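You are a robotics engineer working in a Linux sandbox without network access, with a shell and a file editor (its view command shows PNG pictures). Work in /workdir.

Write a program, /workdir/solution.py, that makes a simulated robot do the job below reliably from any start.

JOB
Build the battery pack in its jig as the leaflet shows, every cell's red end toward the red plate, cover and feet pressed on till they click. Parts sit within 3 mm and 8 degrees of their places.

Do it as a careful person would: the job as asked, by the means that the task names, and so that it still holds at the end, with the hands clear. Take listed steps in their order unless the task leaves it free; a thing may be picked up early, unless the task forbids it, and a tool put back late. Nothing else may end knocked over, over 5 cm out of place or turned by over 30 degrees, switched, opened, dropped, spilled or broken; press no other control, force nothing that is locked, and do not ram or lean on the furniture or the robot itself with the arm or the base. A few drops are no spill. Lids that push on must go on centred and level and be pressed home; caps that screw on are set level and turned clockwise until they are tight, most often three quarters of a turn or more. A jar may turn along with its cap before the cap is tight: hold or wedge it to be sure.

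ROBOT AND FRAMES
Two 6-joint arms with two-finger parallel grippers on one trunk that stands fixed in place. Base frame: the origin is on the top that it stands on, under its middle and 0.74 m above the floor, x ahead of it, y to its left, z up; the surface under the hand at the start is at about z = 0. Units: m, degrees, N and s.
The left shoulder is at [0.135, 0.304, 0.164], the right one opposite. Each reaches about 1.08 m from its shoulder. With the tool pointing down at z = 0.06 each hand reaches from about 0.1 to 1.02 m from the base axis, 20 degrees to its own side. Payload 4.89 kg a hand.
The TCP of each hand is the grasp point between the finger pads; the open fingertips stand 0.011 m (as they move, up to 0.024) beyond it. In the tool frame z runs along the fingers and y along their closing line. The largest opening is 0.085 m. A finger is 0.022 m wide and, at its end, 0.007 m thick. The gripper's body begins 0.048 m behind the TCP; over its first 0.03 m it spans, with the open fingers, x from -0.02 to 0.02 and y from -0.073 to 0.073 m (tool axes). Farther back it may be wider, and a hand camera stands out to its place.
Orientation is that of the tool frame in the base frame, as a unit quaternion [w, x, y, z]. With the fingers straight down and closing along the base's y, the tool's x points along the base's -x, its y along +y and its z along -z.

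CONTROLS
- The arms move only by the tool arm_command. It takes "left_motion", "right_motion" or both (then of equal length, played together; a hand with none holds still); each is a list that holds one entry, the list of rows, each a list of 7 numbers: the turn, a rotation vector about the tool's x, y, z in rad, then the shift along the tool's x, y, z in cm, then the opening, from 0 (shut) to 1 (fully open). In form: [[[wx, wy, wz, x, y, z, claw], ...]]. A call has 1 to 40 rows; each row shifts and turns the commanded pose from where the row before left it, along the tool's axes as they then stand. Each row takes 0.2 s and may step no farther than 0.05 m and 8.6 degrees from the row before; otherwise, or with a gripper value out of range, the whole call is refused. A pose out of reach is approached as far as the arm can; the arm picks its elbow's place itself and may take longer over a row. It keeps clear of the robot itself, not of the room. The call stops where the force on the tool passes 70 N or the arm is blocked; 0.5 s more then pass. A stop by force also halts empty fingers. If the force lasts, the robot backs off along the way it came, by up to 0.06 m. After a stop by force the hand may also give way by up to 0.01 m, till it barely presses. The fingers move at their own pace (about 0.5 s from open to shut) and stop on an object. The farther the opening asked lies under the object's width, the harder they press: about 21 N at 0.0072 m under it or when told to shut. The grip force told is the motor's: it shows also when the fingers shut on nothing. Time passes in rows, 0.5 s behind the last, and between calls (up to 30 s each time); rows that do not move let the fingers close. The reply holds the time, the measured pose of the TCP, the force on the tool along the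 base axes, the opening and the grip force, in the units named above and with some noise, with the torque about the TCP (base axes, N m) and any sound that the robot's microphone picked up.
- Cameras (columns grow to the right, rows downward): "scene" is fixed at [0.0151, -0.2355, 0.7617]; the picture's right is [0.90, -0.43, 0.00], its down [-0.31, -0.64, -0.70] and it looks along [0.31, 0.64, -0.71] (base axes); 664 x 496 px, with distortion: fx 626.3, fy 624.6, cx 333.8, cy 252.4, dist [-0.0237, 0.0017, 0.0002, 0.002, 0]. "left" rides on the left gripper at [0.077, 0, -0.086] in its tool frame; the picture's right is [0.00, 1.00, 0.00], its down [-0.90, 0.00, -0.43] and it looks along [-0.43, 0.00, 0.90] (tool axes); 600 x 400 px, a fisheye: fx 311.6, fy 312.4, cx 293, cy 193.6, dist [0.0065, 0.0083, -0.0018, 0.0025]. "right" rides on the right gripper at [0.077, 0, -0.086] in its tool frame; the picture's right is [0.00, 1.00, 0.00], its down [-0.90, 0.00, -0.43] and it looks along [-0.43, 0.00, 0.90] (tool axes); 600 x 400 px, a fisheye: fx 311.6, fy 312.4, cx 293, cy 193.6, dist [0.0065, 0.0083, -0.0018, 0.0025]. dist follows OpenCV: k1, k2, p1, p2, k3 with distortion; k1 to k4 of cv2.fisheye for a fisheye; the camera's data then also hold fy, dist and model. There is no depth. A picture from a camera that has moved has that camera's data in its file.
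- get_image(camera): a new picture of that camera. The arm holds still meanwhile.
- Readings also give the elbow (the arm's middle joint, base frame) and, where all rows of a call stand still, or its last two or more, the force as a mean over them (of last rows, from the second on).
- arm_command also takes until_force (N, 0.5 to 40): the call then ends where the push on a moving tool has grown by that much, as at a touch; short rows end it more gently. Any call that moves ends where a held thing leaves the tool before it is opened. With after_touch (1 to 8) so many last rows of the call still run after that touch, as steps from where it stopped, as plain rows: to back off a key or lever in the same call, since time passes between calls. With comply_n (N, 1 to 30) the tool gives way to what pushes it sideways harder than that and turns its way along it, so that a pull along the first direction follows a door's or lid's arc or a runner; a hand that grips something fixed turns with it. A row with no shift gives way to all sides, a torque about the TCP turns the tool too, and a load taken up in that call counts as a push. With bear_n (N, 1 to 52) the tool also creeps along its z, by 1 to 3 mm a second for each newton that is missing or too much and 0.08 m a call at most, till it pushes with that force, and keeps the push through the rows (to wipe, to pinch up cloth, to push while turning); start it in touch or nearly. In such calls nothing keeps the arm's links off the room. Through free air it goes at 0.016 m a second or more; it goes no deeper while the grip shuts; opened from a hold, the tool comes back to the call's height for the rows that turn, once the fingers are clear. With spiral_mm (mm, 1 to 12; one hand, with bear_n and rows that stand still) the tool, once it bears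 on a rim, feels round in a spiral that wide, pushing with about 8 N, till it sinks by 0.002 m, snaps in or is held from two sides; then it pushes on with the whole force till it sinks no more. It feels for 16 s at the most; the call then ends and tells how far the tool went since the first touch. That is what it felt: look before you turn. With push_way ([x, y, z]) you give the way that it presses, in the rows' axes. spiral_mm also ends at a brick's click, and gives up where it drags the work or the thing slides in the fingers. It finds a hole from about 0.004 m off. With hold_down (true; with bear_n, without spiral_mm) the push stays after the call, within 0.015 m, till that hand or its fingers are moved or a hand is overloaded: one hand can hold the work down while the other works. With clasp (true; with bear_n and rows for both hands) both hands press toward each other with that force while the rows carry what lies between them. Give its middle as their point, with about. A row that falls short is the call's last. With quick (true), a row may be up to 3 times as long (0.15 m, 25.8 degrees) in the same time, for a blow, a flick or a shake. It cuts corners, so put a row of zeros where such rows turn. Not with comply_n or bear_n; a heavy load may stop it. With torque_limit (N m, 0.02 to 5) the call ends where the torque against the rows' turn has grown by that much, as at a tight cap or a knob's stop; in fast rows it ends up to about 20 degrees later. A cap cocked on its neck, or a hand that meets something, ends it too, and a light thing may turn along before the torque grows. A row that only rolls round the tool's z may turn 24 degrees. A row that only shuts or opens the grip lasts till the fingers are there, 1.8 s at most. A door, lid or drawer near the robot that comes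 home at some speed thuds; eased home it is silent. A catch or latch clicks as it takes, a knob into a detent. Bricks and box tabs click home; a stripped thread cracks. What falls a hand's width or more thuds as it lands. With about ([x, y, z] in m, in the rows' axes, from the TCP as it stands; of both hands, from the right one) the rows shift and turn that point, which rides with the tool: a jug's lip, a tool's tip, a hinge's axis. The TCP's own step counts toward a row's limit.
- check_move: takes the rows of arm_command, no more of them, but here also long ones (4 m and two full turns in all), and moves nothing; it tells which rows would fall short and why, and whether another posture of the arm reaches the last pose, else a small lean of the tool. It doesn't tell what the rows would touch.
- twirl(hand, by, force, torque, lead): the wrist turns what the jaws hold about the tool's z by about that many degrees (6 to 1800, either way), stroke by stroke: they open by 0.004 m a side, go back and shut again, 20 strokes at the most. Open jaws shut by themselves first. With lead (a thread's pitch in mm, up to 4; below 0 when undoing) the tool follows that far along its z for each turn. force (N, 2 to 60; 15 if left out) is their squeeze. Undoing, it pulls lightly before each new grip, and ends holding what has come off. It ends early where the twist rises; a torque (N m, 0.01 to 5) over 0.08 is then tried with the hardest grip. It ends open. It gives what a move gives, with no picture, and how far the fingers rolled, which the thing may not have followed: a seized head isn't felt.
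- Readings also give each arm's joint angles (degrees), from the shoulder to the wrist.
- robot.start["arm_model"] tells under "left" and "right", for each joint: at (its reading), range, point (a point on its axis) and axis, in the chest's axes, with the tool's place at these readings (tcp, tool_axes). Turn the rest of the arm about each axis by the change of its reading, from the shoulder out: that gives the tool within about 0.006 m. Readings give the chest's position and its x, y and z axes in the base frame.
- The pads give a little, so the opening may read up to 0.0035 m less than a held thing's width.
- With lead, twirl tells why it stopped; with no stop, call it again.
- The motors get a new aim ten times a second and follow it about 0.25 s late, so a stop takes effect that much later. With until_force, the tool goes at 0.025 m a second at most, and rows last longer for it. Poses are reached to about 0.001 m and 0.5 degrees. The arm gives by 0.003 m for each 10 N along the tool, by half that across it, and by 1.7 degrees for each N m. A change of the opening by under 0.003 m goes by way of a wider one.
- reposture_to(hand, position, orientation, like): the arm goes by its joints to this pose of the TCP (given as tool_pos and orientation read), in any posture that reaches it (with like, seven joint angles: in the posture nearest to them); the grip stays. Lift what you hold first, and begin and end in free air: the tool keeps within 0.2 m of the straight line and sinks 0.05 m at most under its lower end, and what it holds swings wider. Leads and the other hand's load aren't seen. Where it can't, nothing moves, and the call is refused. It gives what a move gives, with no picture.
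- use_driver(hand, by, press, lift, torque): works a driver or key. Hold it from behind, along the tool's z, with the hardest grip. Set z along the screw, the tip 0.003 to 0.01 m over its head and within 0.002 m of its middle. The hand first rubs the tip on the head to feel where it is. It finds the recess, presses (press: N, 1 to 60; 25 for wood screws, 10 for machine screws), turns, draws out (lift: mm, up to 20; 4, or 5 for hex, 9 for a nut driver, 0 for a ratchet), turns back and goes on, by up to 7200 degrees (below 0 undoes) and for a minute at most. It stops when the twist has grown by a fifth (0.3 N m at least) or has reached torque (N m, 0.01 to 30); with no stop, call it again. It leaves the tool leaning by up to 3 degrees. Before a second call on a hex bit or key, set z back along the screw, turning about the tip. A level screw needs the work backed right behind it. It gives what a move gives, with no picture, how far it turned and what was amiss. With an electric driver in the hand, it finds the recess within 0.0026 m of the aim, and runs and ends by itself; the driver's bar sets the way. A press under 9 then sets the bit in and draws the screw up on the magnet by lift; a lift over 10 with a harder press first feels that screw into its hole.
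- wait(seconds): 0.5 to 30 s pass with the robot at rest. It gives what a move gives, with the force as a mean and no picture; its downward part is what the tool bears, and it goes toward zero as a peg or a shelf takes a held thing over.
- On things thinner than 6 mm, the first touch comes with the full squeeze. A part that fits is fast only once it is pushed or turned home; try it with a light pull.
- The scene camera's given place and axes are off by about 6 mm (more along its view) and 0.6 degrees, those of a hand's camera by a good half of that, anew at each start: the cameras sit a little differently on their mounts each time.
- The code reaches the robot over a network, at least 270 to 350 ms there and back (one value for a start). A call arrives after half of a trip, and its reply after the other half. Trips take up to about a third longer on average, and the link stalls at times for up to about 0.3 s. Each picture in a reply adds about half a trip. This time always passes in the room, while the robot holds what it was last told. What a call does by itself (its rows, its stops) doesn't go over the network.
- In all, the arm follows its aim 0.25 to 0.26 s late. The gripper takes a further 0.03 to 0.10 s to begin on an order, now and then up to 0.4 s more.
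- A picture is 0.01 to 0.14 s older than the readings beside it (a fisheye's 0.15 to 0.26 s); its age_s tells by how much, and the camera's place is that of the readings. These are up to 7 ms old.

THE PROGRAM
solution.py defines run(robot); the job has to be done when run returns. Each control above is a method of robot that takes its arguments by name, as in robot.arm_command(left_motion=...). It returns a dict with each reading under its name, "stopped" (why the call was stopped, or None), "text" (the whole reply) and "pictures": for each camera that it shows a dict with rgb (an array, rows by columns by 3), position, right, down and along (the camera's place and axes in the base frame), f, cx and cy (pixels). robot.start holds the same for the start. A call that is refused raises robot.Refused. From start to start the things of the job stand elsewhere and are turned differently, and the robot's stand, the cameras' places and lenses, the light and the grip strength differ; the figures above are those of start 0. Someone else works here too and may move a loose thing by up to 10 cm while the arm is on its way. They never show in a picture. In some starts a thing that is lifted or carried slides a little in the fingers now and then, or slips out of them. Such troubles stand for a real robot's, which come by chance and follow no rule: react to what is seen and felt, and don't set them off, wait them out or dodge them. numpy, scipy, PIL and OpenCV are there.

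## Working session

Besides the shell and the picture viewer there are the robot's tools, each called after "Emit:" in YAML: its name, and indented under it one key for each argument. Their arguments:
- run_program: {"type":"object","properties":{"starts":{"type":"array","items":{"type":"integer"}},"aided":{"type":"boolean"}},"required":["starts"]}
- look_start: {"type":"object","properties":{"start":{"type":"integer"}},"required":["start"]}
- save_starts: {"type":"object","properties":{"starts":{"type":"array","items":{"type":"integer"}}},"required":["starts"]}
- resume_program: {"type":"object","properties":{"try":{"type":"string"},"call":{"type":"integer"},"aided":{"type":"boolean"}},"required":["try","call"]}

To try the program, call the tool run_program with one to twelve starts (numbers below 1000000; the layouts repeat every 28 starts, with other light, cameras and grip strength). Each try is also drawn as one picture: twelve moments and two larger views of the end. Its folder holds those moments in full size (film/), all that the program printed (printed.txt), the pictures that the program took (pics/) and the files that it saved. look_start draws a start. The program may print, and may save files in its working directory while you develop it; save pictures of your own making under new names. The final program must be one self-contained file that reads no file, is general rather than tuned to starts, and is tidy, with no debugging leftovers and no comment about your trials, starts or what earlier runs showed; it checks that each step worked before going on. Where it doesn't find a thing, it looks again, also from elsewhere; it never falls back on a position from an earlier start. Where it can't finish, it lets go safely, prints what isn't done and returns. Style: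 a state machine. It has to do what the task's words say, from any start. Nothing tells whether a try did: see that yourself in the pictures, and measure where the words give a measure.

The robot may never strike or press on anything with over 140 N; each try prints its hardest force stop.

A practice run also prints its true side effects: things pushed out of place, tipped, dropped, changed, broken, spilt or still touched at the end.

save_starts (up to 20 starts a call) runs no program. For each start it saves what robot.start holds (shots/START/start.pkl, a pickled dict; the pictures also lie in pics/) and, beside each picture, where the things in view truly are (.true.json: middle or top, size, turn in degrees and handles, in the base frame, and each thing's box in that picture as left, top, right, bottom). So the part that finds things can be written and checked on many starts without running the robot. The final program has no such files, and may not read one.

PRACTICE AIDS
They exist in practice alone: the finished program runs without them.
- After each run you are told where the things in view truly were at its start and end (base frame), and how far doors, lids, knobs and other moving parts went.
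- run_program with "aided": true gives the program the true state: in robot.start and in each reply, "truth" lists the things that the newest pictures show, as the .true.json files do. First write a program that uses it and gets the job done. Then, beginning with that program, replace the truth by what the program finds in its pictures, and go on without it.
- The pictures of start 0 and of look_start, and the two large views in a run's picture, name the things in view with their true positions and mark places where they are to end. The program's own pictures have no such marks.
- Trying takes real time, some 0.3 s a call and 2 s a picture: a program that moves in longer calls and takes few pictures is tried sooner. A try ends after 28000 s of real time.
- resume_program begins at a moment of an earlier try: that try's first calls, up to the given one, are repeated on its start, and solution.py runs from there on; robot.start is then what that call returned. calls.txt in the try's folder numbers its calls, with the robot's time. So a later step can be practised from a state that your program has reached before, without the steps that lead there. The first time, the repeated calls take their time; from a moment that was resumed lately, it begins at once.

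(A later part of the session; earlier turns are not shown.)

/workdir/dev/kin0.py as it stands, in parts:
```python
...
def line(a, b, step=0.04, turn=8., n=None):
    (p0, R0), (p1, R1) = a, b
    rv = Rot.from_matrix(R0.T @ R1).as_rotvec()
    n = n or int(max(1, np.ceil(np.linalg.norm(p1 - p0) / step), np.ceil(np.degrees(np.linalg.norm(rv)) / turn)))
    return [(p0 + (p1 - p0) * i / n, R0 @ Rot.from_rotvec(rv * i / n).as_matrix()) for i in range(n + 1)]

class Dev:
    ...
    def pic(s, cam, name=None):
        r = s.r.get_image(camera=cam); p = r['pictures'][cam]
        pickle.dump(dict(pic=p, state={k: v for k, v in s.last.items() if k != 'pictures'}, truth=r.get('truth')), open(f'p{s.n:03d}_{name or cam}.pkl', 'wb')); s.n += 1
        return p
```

View /workdir/view/a.png

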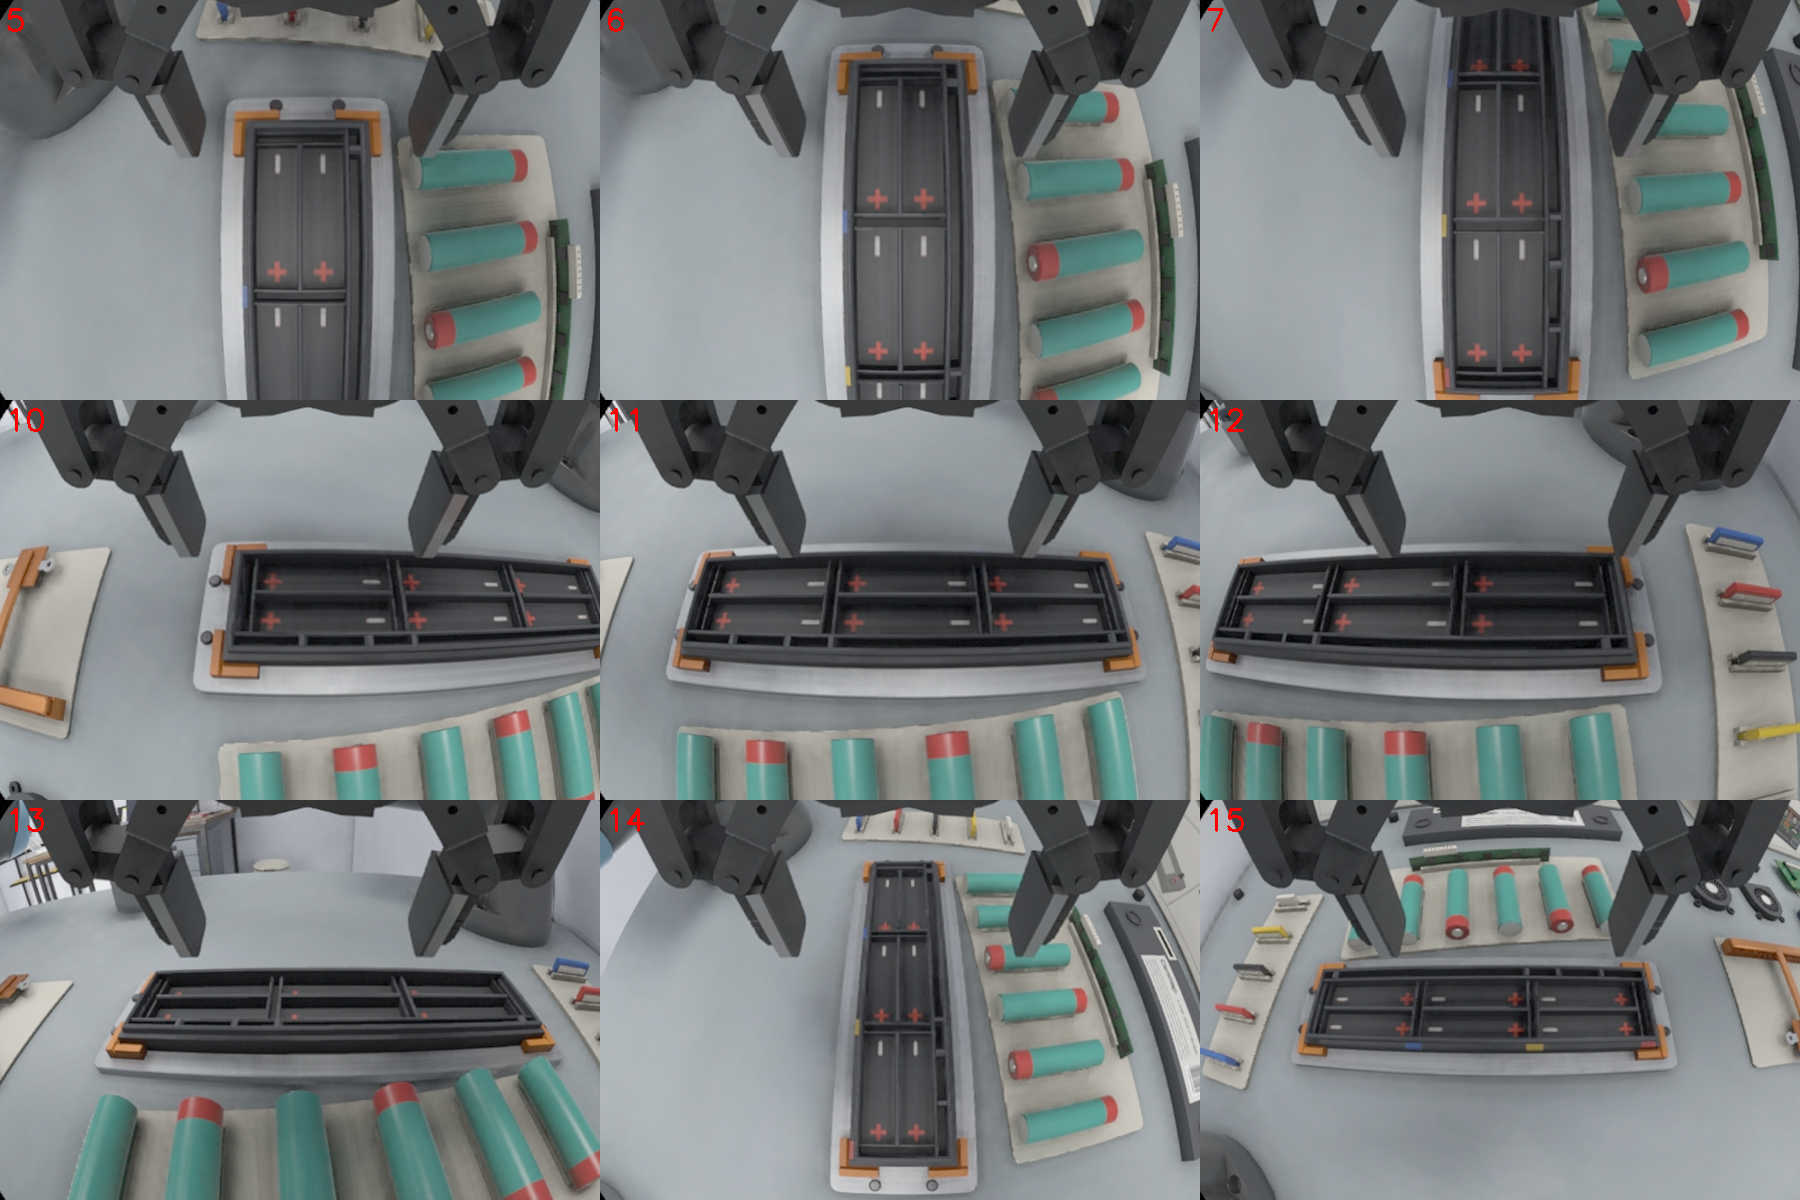

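View /workdir/view/b.png

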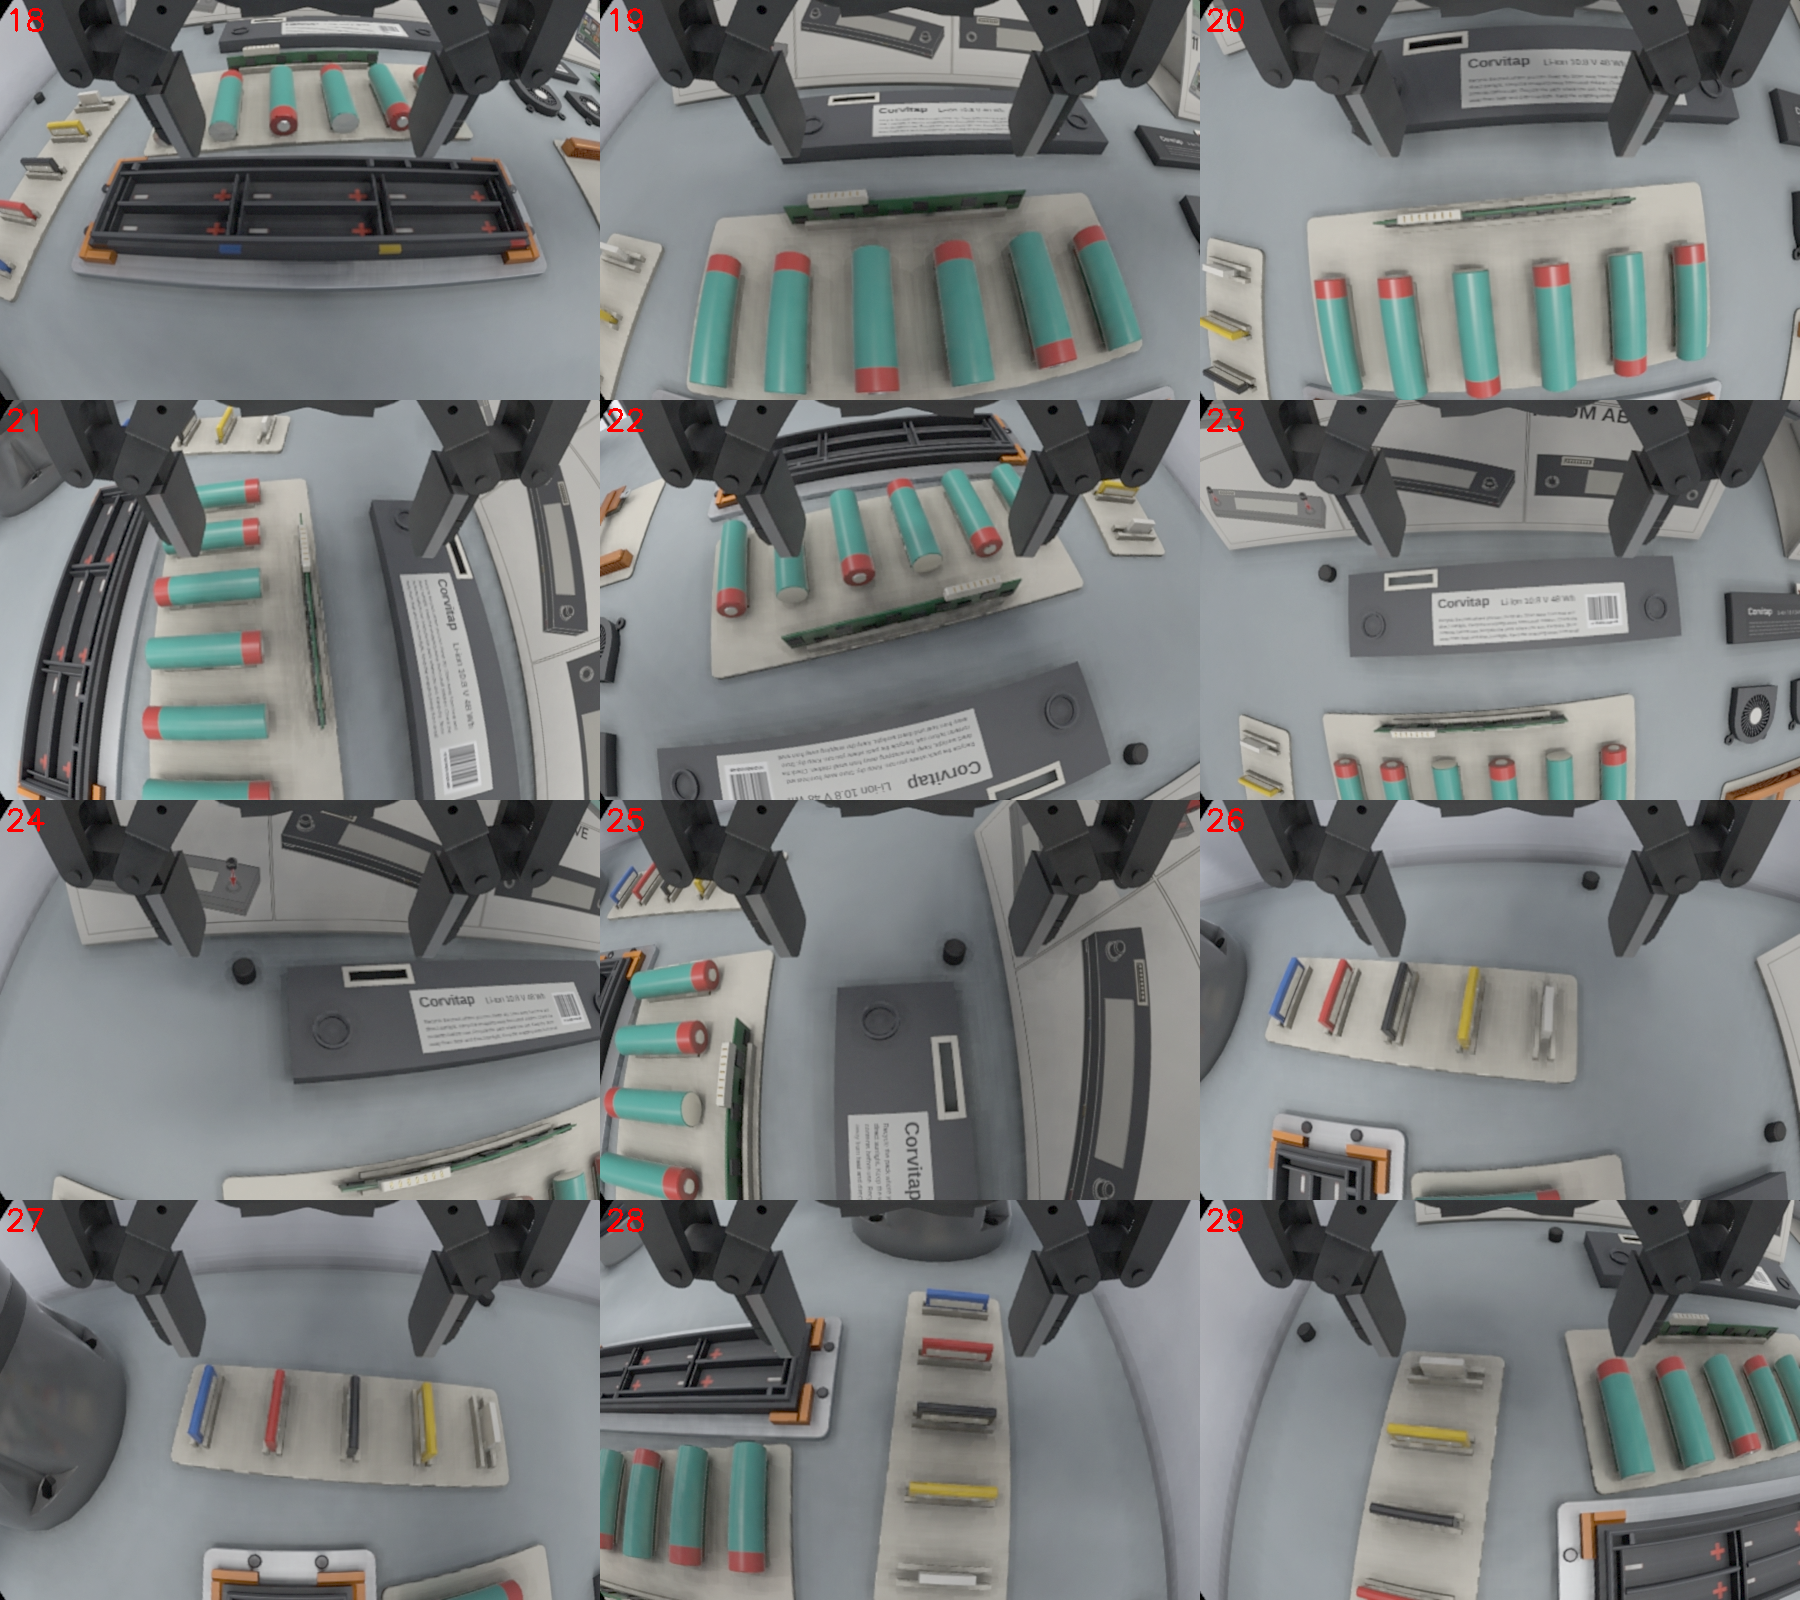

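```bash
cd /workdir; cat > dev/cam0.py <<'EOF'
import numpy as np, cv2, pickle, glob
from scipy.spatial.transform import Rotation as Rot
from scipy.optimize import least_squares
class View:
    def __init__(s, pic, cal=np.zeros(6)):
        s.pic = pic; s.rgb = pic['rgb']
        U, _, Vt = np.linalg.svd(np.column_stack([pic['right'], pic['down'], pic['along']])); s.R0 = U @ Vt; s.p0 = np.array(pic['position'])
        s.set(cal)
    def set(s, cal):
        s.R = s.R0 @ Rot.from_rotvec(cal[3:6]).as_matrix(); s.p = s.p0 + s.R0 @ cal[:3]; return s
    def project(s, P):
        c = (np.asarray(P, float) - s.p) @ s.R; k = s.pic['dist']
        r = np.hypot(c[..., 0], c[..., 1]) + 1e-12; t = np.arctan2(r, c[..., 2]); t2 = t * t
        d = t * (1 + t2 * (k[0] + t2 * (k[1] + t2 * (k[2] + t2 * k[3])))) / r
        return np.stack([s.pic['f'] * c[..., 0] * d + s.pic['cx'], s.pic['fy'] * c[..., 1] * d + s.pic['cy']], -1)
    def ray(s, uv):
        uv = np.asarray(uv, float); k = s.pic['dist']
        x = (uv[..., 0] - s.pic['cx']) / s.pic['f']; y = (uv[..., 1] - s.pic['cy']) / s.pic['fy']; d = np.hypot(x, y) + 1e-12; t = d.copy()
        for _ in range(6):
            t2 = t * t; t = d / (1 + t2 * (k[0] + t2 * (k[1] + t2 * (k[2] + t2 * k[3]))))
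        return np.stack([x / d * np.sin(t), y / d * np.sin(t), np.cos(t)], -1) @ s.R.T
    def on_plane(s, uv, z):
        d = s.ray(uv); return s.p + d * ((z - s.p[2]) / d[..., 2])[..., None]
    def sample(s, P, img=None, interp=cv2.INTER_CUBIC):
        uv = s.project(P).astype(np.float32)
        return cv2.remap(s.rgb if img is None else img, uv[..., 0], uv[..., 1], interp)
def grid(x0, x1, y0, y1, z, res):
    """picture rows run to -x, columns to -y: as seen from the robot"""
    X, Y = np.meshgrid(np.arange(x1, x0, -res), np.arange(y1, y0, -res), indexing='ij')
    return np.stack([X, Y, np.full_like(X, z)], -1)
def load(run):
    return [pickle.load(open(f, 'rb')) for f in sorted(glob.glob(f'runs/{run}/p[0-9]*.pkl'))]
def gam(im, g=0.6): return (255 * (np.clip(im, 0, 255) / 255.) ** g).astype(np.uint8)
def save(name, rgb): cv2.imwrite(f'view/{name}.png', np.ascontiguousarray(rgb[..., ::-1]))
EOF
cat > dev/t3.py <<'EOF'
import sys; sys.path.insert(0,'dev')
from cam0 import *
D=load('006_start0'); V=[View(d['pic']) for d in D]
def blobs(v,kind):
    im=v.rgb.astype(np.float32)
    s=im[...,0]-(im[...,1]+im[...,2])/2 if kind=='r' else cv2.morphologyEx(im.min(-1),cv2.MORPH_TOPHAT,np.ones((13,13)))
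    n,lab,st,c=cv2.connectedComponentsWithStats((s>(25 if kind=='r' else 45)).astype(np.uint8))
    return s,c[1:],st[1:]
v=V[3]
for kind in 'rw':
    s,c,st=blobs(v,kind); P=v.on_plane(c,0.008)
    for p,t in zip(P,st):
        if abs(p[0]-0.24)<0.03 and abs(p[1]-0.22)<0.12 and t[4]>10: print(kind,p.round(4),t)
EOF
python3 dev/t3.py
```

```text
r [0.21   0.1023 0.008 ] [119 143  29  34 492]
r [0.2107 0.1823 0.008 ] [229 150  15   5  71]
r [0.2242 0.1944 0.008 ] [247 165  15  15 119]
r [0.2241 0.122  0.008 ] [148 167  12  14  94]
r [0.2242 0.2671 0.008 ] [357 166  15  14 112]
r [0.2459 0.122  0.008 ] [149 198  12  14  98]
r [0.2458 0.1946 0.008 ] [248 198  15  15 121]
r [0.2458 0.2672 0.008 ] [357 198  14  14 111]
r [0.2677 0.1013 0.008 ] [121 213  31  32 376]
r [0.2679 0.3386 0.008 ] [435 212  31  33 395]
w [0.2109 0.1078 0.008 ] [129 153  15   5  59]
w [0.2242 0.1726 0.008 ] [216 171  13   4  48]
w [0.2242 0.2452 0.008 ] [325 171  14   3  41]
w [0.2242 0.318  0.008 ] [427 172  12   4  36]
w [0.2456 0.1726 0.008 ] [216 203  14   4  53]
w [0.2457 0.2452 0.008 ] [325 203  14   4  53]
w [0.2456 0.3179 0.008 ] [426 202  12   4  42]
w [0.2627 0.1851 0.008 ] [241 227   2   6  11]
```

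```bash
cd /workdir; cat > dev/t3.py <<'EOF'
import sys; sys.path.insert(0,'dev')
from cam0 import *
D=load('006_start0'); V=[View(d['pic']) for d in D[:19]]
M=np.array([[x,y,0.008] for y in (0.122,0.1946,0.2672,0.1726,0.2452,0.3179) for x in (0.2242,0.2458)])
res=0.0002
def tmpl(kind):
    g=np.arange(-30,31)*res; X,Y=np.meshgrid(g,g,indexing='ij')
    t=((abs(X)<0.001)&(abs(Y)<0.0045))
    if kind=='+': t=t|((abs(Y)<0.001)&(abs(X)<0.0045))
    return cv2.GaussianBlur(t.astype(np.float32),(0,0),2)
def peak(c):
    i,j=np.unravel_index(c.argmax(),c.shape)
    if not(0<i<c.shape[0]-1 and 0<j<c.shape[1]-1): return None
    f=lambda a,b,d:(a-d)/(2*(a-2*b+d))
    return i+f(*c[i-1:i+2,j]),j+f(*c[i,j-1:j+2]),c[i,j]
def find(v,p,kind,n):
    g=np.arange(-30-n,31+n)*res; X,Y=np.meshgrid(g+p[0],g+p[1],indexing='ij'); P=np.stack([X,Y,X*0+p[2]],-1)
    im=v.sample(P).astype(np.float32)
    s=im[...,0]-(im[...,1]+im[...,2])/2 if kind=='+' else im.mean(-1)
    r=peak(cv2.matchTemplate(s,tmpl(kind),cv2.TM_CCOEFF_NORMED))
    if r is None: return None
    return p+[(r[0]-n)*res,(r[1]-n)*res,0],r[2]
cal=np.zeros(6)
for it,n in enumerate((45,15,10)):
    obs=[]
    for i,v in enumerate(V):
        v.set(cal)
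        for k,p in enumerate(M):
            r=find(v,p,'+' if k<6 else '-',n)
            if r is not None and r[1]>0.88: obs.append((i,k,v.project(r[0]),r[1]))
    I=np.array([o[0] for o in obs]);K=np.array([o[1] for o in obs]);U=np.array([o[2] for o in obs])
    def f(x):
        P=x[6:].reshape(-1,3); out=np.zeros_like(U)
        for i,v in enumerate(V): out[I==i]=v.set(x[:6]).project(P[K[I==i]])-U[I==i]
        return out.ravel()
    s=least_squares(f,np.r_[cal,M.ravel()],loss='soft_l1',f_scale=0.3,x_scale=1e-3); cal=s.x[:6]; M=s.x[6:].reshape(-1,3)
    r=f(s.x).reshape(-1,2); print(len(obs),'rms',np.sqrt((r**2).mean()),np.median(abs(r)),cal[:3]*1000,np.degrees(cal[3:]))
print((M*1000).round(2))
for i in range(19): print(i,(I==i).sum(),r[I==i].mean(0).round(2),r[I==i].std(0).round(2))
np.save('dev/cal006.npy',cal)
EOF
python3 dev/t3.py 2>&1 | grep -v Warn
```

```text
  for i in range(19): print(i,(I==i).sum(),r[I==i].mean(0).round(2),r[I==i].std(0).round(2))
  ret = um.true_divide(
  ret = _var(a, axis=axis, dtype=dtype, out=out, ddof=ddof,
  arrmean = um.true_divide(arrmean, div, out=arrmean,
  ret = um.true_divide(
171 rms 0.21134552086560798 0.14866260445570845 [ 0.45972321  0.01157678 -0.03373225] [-0.28895681 -0.01496449  0.07846009]
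170 rms 0.21061525847599694 0.14858279998419732 [ 0.46528015  0.01324217 -0.03263887] [-0.28789777 -0.01716922  0.07935887]
170 rms 0.21058733927317666 0.1487229078423411 [ 0.4652824   0.01339629 -0.03239822] [-0.28782491 -0.0171745   0.079392  ]
[[225.27 121.99   7.82]
 [246.81 121.96   7.78]
 [225.32 194.71   7.83]
 [246.87 194.71   7.81]
 [225.32 267.55   7.78]
 [246.87 267.52   7.84]
 [225.29 172.76   7.64]
 [246.83 172.76   7.71]
 [225.34 245.58   7.79]
 [246.88 245.56   7.75]
 [225.38 318.37   7.84]
 [246.94 318.36   7.84]]
0 10 [-0.01  0.03] [0.12 0.05]
1 12 [0.06 0.05] [0.17 0.1 ]
2 8 [-0.02 -0.02] [0.13 0.05]
3 12 [-0.1   0.05] [0.09 0.06]
4 11 [-0.22 -0.23] [0.06 0.05]
5 6 [ 0.01 -0.35] [0.05 0.1 ]
6 10 [0.08 0.24] [0.07 0.11]
7 10 [-0.33 -0.07] [0.09 0.12]
8 6 [-0.16 -0.17] [0.05 0.08]
9 9 [0.26 0.09] [0.09 0.04]
10 10 [-0.05  0.28] [0.12 0.12]
11 12 [ 0.13 -0.15] [0.1  0.11]
12 8 [-0.25  0.34] [0.11 0.11]
13 0 [nan nan] [nan nan]
14 10 [ 0.11 -0.04] [0.04 0.05]
15 12 [0.31 0.27] [0.07 0.07]
16 7 [ 0.11 -0.3 ] [0.05 0.13]
17 9 [-0.09 -0.38] [0.15 0.12]
18 8 [-0.    0.09] [0.15 0.11]
```

```bash
cd /workdir; cat > dev/t4.py <<'EOF'
import sys; sys.path.insert(0,'dev')
from cam0 import *
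D=load('006_start0'); cal=np.load('dev/cal006.npy'); V=[View(d['pic'],cal) for d in D]
res=0.00005
def section(axis,a0,a1,b0,b1,z0,z1,views):
    A,Z=np.meshgrid(np.arange(a0,a1,res),np.arange(z1,z0,-res)); out=[]
    for i in views:
        acc=0
        for b in np.linspace(b0,b1,14):
            P=np.stack([A,A*0+b,Z] if axis=='x' else [A*0+b,A,Z],-1)
            acc=acc+V[i].sample(P,V[i].rgb.astype(np.float32).mean(-1))
        acc=np.log(acc/14+10); acc=cv2.GaussianBlur(acc,(0,0),2)
        g=np.hypot(cv2.Sobel(acc,-1,1,0),cv2.Sobel(acc,-1,0,1))
        gx=abs(cv2.Sobel(acc,-1,1,0))
        ridge=(gx>=np.roll(gx,1,1))&(gx>=np.roll(gx,-1,1))&(g>0.015)
        out.append(cv2.dilate((ridge*np.clip(g/0.06,0.3,1)).astype(np.float32),np.ones((1,2))))
    cols=[(255,0,0),(0,255,0),(60,60,255),(255,255,0),(0,255,255),(255,0,255),(255,128,0),(200,200,200)]
    im=np.clip(sum(o[...,None]*np.array(c)*0.7 for o,c in zip(out,cols)),0,255).astype(np.uint8)
    for a in np.arange(np.ceil(a0*200)/200,a1,0.005):
        u=int((a-a0)/res); cv2.line(im,(u,0),(u,8),(255,255,255)); cv2.putText(im,f'{a*1000:.0f}',(u-12,22),0,0.45,(255,255,255))
    for z in np.arange(np.ceil(z0*500)/500,z1,0.002):
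        u=int((z1-z)/res); cv2.line(im,(0,u),(8,u),(255,255,255)); cv2.putText(im,f'{z*1000:.0f}',(10,u+4),0,0.45,(255,255,255))
    return im
if __name__=='__main__':
    for i,v in enumerate(V[:19]): print(i,v.p.round(3))
    a=section('x',0.2,0.28,0.21,0.232,0.002,0.028,[1,6,11,13,18,15])
    save('a',a)
    ims=[]
    for i in (0,2):
        im=gam(V[i].sample(grid(0.2,0.28,0.09+0.13*(i==2),0.22+0.13*(i==2),0.018,0.00015)),0.5); ims.append(im[:530,:860])
    save('b',np.hstack(ims[::-1]))
EOF
python3 dev/t4.py
```

```text
0 [0.225 0.14  0.158]
1 [0.227 0.22  0.158]
2 [0.225 0.302 0.158]
3 [0.219 0.221 0.212]
4 [0.203 0.182 0.2  ]
5 [0.239 0.283 0.153]
6 [0.239 0.249 0.152]
7 [0.239 0.179 0.154]
8 [0.239 0.115 0.154]
9 [0.276 0.164 0.204]
10 [0.305 0.139 0.145]
11 [0.304 0.22  0.144]
12 [0.303 0.279 0.143]
13 [0.369 0.2   0.117]
14 [0.242 0.113 0.19 ]
15 [0.153 0.2   0.189]
16 [0.206 0.2   0.154]
17 [0.146 0.139 0.141]
18 [0.146 0.221 0.138]
```

View /workdir/view/a.png

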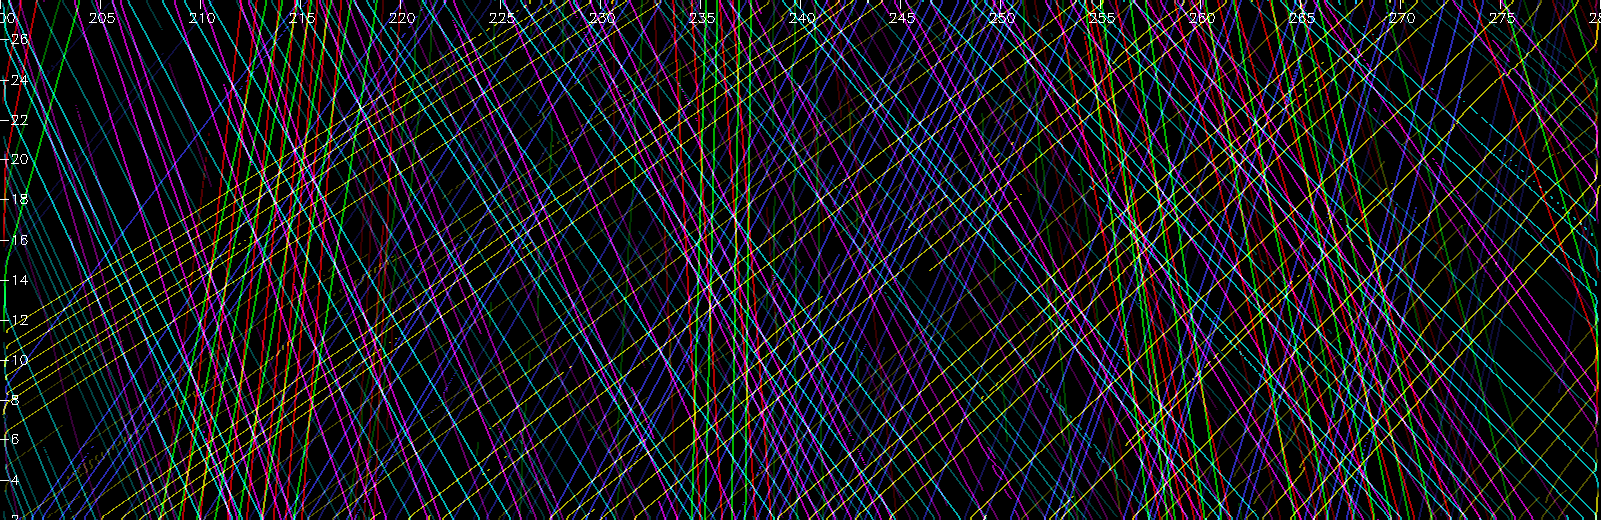

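View /workdir/view/b.png

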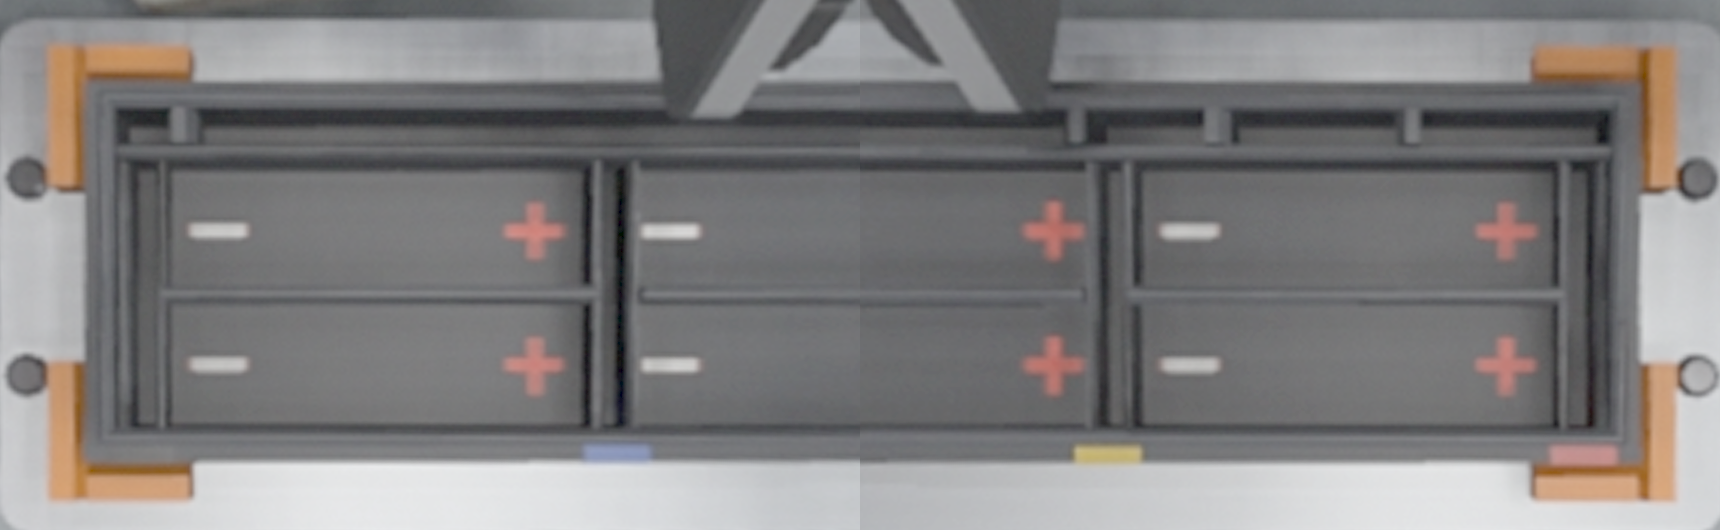

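```bash
cd /workdir; cat > dev/t5.py <<'EOF'
import sys; sys.path.insert(0,'dev')
from cam0 import *
D=load('006_start0'); cal=np.load('dev/cal006.npy'); V=[View(d['pic'],cal) for d in D]
def section(axis,a0,a1,b0,b1,z0,z1,views,res=0.00005,mode='min',lo=15,hi=75):
    A,Z=np.meshgrid(np.arange(a0,a1,res),np.arange(z1,z0,-res)); out=[]
    for i in views:
        acc=0
        for b in np.linspace(b0,b1,10):
            P=np.stack([A,A*0+b,Z] if axis=='x' else [A*0+b,A,Z],-1)
            acc=acc+V[i].sample(P,V[i].rgb.astype(np.float32).mean(-1))
        out.append(acc/10)
    out=np.array(out); m=out.min(0) if mode=='min' else out.mean(0)
    im=np.repeat(np.clip((m-lo)/(hi-lo)*255,0,255).astype(np.uint8)[...,None],3,-1)
    for a in np.arange(np.ceil(a0*1000)/1000,a1,0.001):
        u=int(round((a-a0)/res)); big=round(a*1000)%5==0; cv2.line(im,(u,0),(u,10 if big else 5),(255,255,0))
        if big: cv2.putText(im,f'{a*1000:.0f}',(u-12,24),0,0.45,(255,255,0))
    for z in np.arange(np.ceil(z0*500)/500,z1,0.002):
        u=int(round((z1-z)/res)); cv2.putText(im,f'{z*1000:.0f}',(2,u+4),0,0.45,(255,255,0)); im[u,::10]=(255,0,0)
    return im
if __name__=='__main__':
    a=section('x',0.2,0.28,0.21,0.232,0.004,0.026,[1,6,11,13,18,15])
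    b=section('y',0.16,0.24,0.229,0.233,0.004,0.026,[0,1,2,6,7,8,14])
    c=section('y',0.27,0.35,0.229,0.233,0.004,0.026,[2,5,6,1,7])
    save('a',np.vstack([a[:,:1600],b[:,:1600],c[:,:1600]]))
EOF
python3 dev/t5.py
```

```text
Traceback (most recent call last):
  File "/workdir/dev/t5.py", line 21, in <module>
    a=section('x',0.2,0.28,0.21,0.232,0.004,0.026,[1,6,11,13,18,15])
  File "/workdir/dev/t5.py", line 18, in section
    u=int(round((z1-z)/res)); cv2.putText(im,f'{z*1000:.0f}',(2,u+4),0,0.45,(255,255,0)); im[u,::10]=(255,0,0)
                                                                                          ~~^^^^^^^^
IndexError: index 440 is out of bounds for axis 0 with size 440
```

View /workdir/view/a.png

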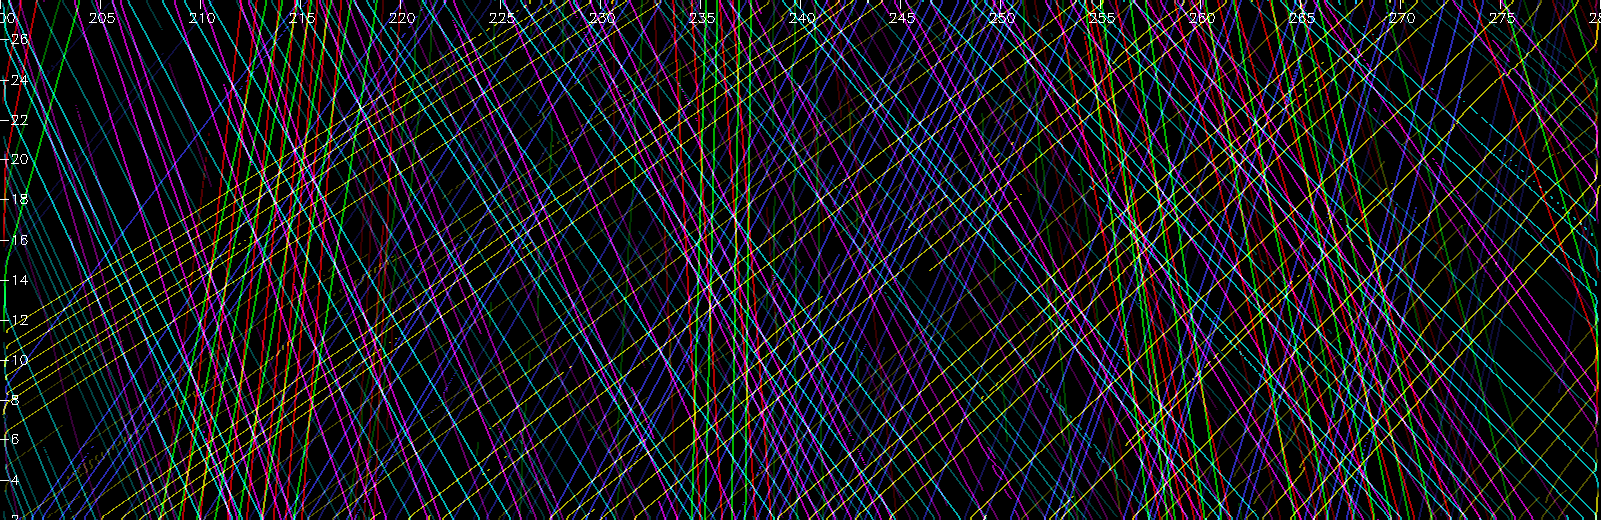

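```bash
cd /workdir; sed -i 's/im\[u,::10\]/im[min(u,len(im)-1),::10]/' dev/t5.py; python3 dev/t5.py
```

```text
(no output)
```

View /workdir/view/a.png

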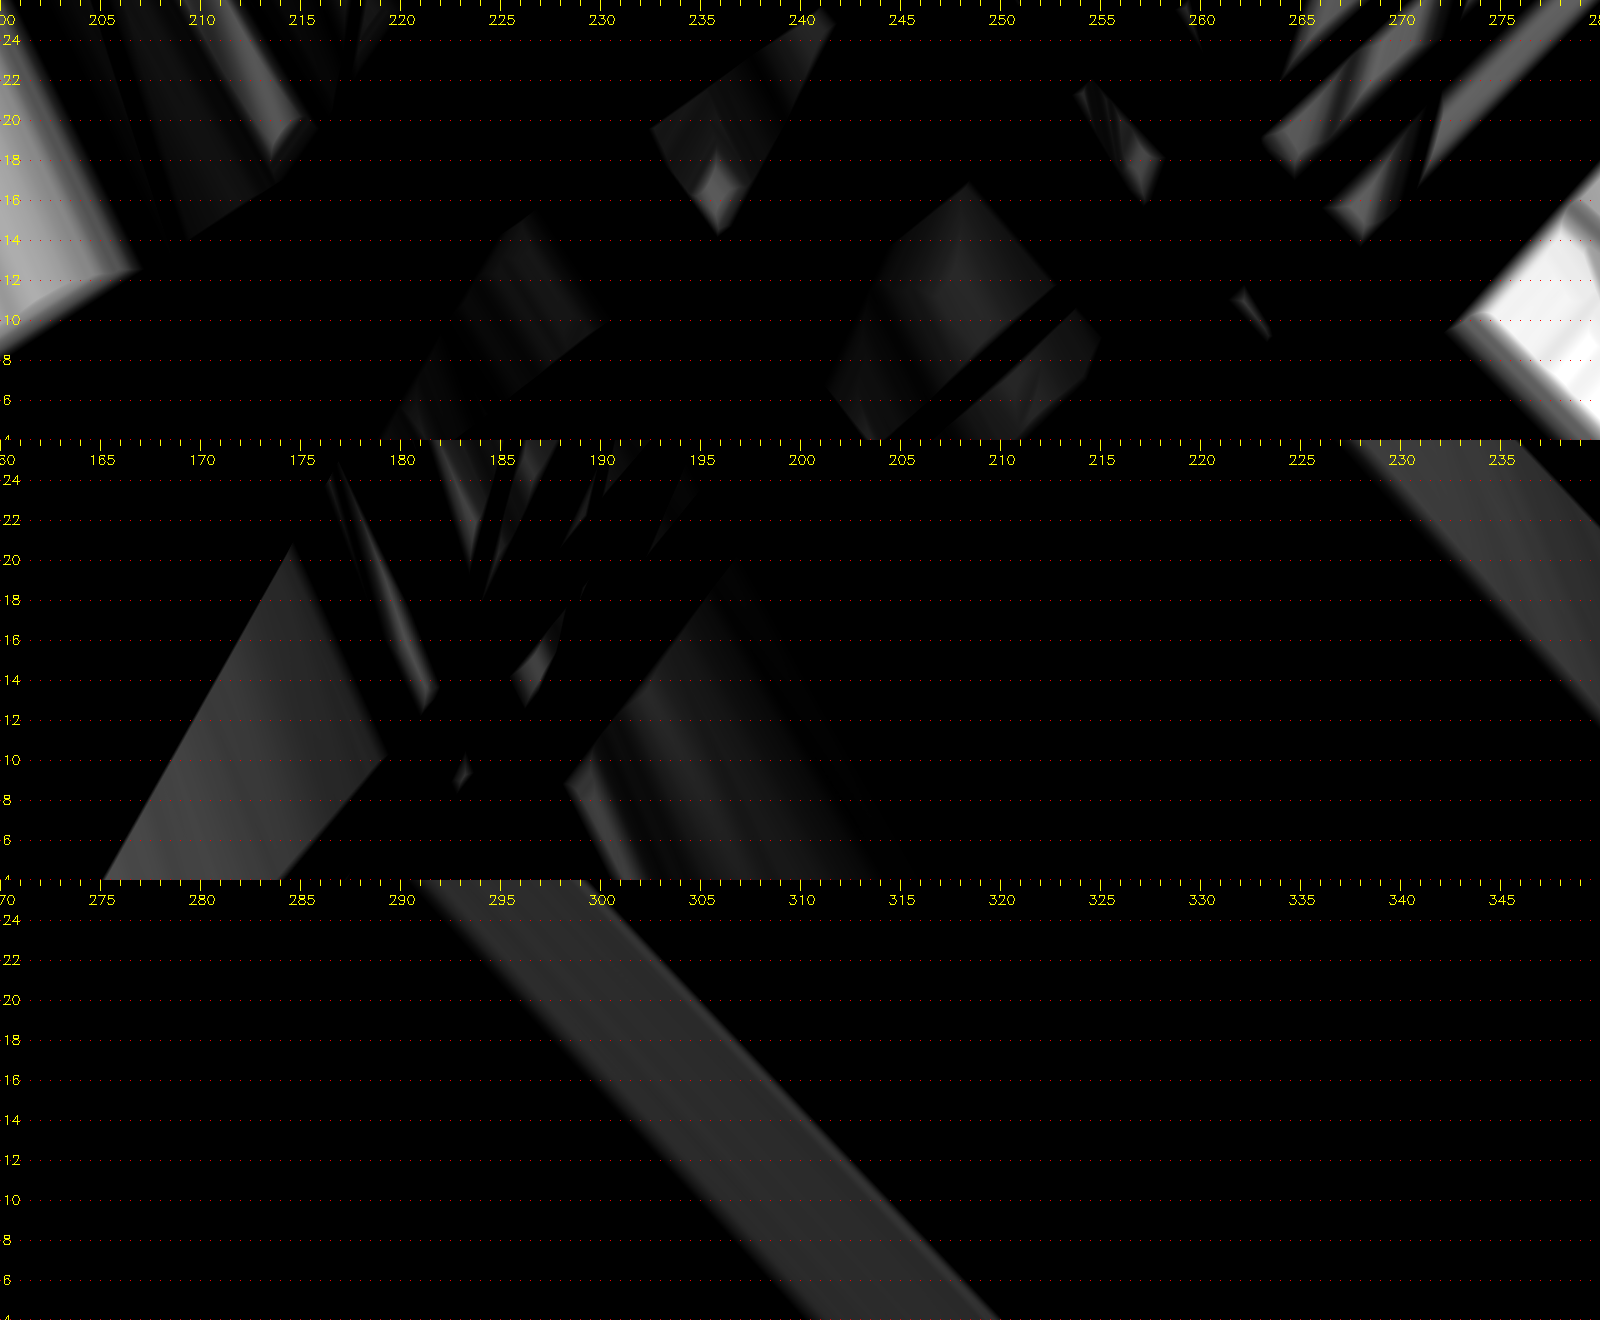

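```bash
cd /workdir; cat > dev/t6.py <<'EOF'
import sys; sys.path.insert(0,'dev')
from cam0 import *
D=load('006_start0'); cal=np.load('dev/cal006.npy'); V=[View(d['pic'],cal) for d in D]
def face(v,c,yaw,w,h0,h1,res=0.0001,off=0):
    u=np.array([np.cos(np.radians(yaw)),np.sin(np.radians(yaw)),0]); n=np.array([-u[1],u[0],0])
    A,Z=np.meshgrid(np.arange(-w/2,w/2,res),np.arange(h1,h0,-res))
    im=gam(v.sample(np.array([c[0],c[1],0])+n*off+A[...,None]*u+Z[...,None]*[0,0,1]),0.7)
    for z in np.arange(0,h1,0.005): im[int((h1-z)/res)-1,::12]=(255,0,255)
    for a in np.arange(-0.1,0.1,0.005):
        k=int((a+w/2)/res)
        if 0<=k<im.shape[1]: im[:6+6*(abs(a)<1e-6),k]=(255,0,255)
    return im
def top(v,c,yaw,w,h,z,res=0.0001):
    u=np.array([np.cos(np.radians(yaw)),np.sin(np.radians(yaw)),0]); n=np.array([-u[1],u[0],0])
    A,B=np.meshgrid(np.arange(-w/2,w/2,res),np.arange(h/2,-h/2,-res))
    im=gam(v.sample(np.array([c[0],c[1],z])+A[...,None]*u+B[...,None]*n),0.7)
    im[int(h/2/res),::12]=(255,0,255); im[::12,int(w/2/res)]=(255,0,255)
    return im
if __name__=='__main__':
    r1=np.hstack([face(V[28],(0.194,0.43),84,0.06,0,0.028,off=-0.002),face(V[28],(0.233,0.426),84,0.06,0,0.028,off=-0.002),face(V[29],(0.353,0.414),84,0.06,0,0.028,off=0.002)])
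    r2=np.hstack([top(V[28],(0.313,0.418),84,0.06,0.025,0.0225),top(V[27],(0.233,0.426),84,0.06,0.025,0.0225),top(V[28],(0.353,0.414),84,0.06,0.025,0.022)])
    r3=face(V[19],(0.391,0.225),-85,0.18,0,0.032,off=-0.001)
    r4=face(V[22],(0.391,0.225),-85,0.18,0,0.032,off=0.001)
    r5=top(V[20],(0.391,0.225),-85,0.18,0.02,0.024)
    save('a',np.vstack([r[:,:1800] for r in (r1,r2,r3,r4,r5)]))
EOF
python3 dev/t6.py
```

```text
(no output)
```

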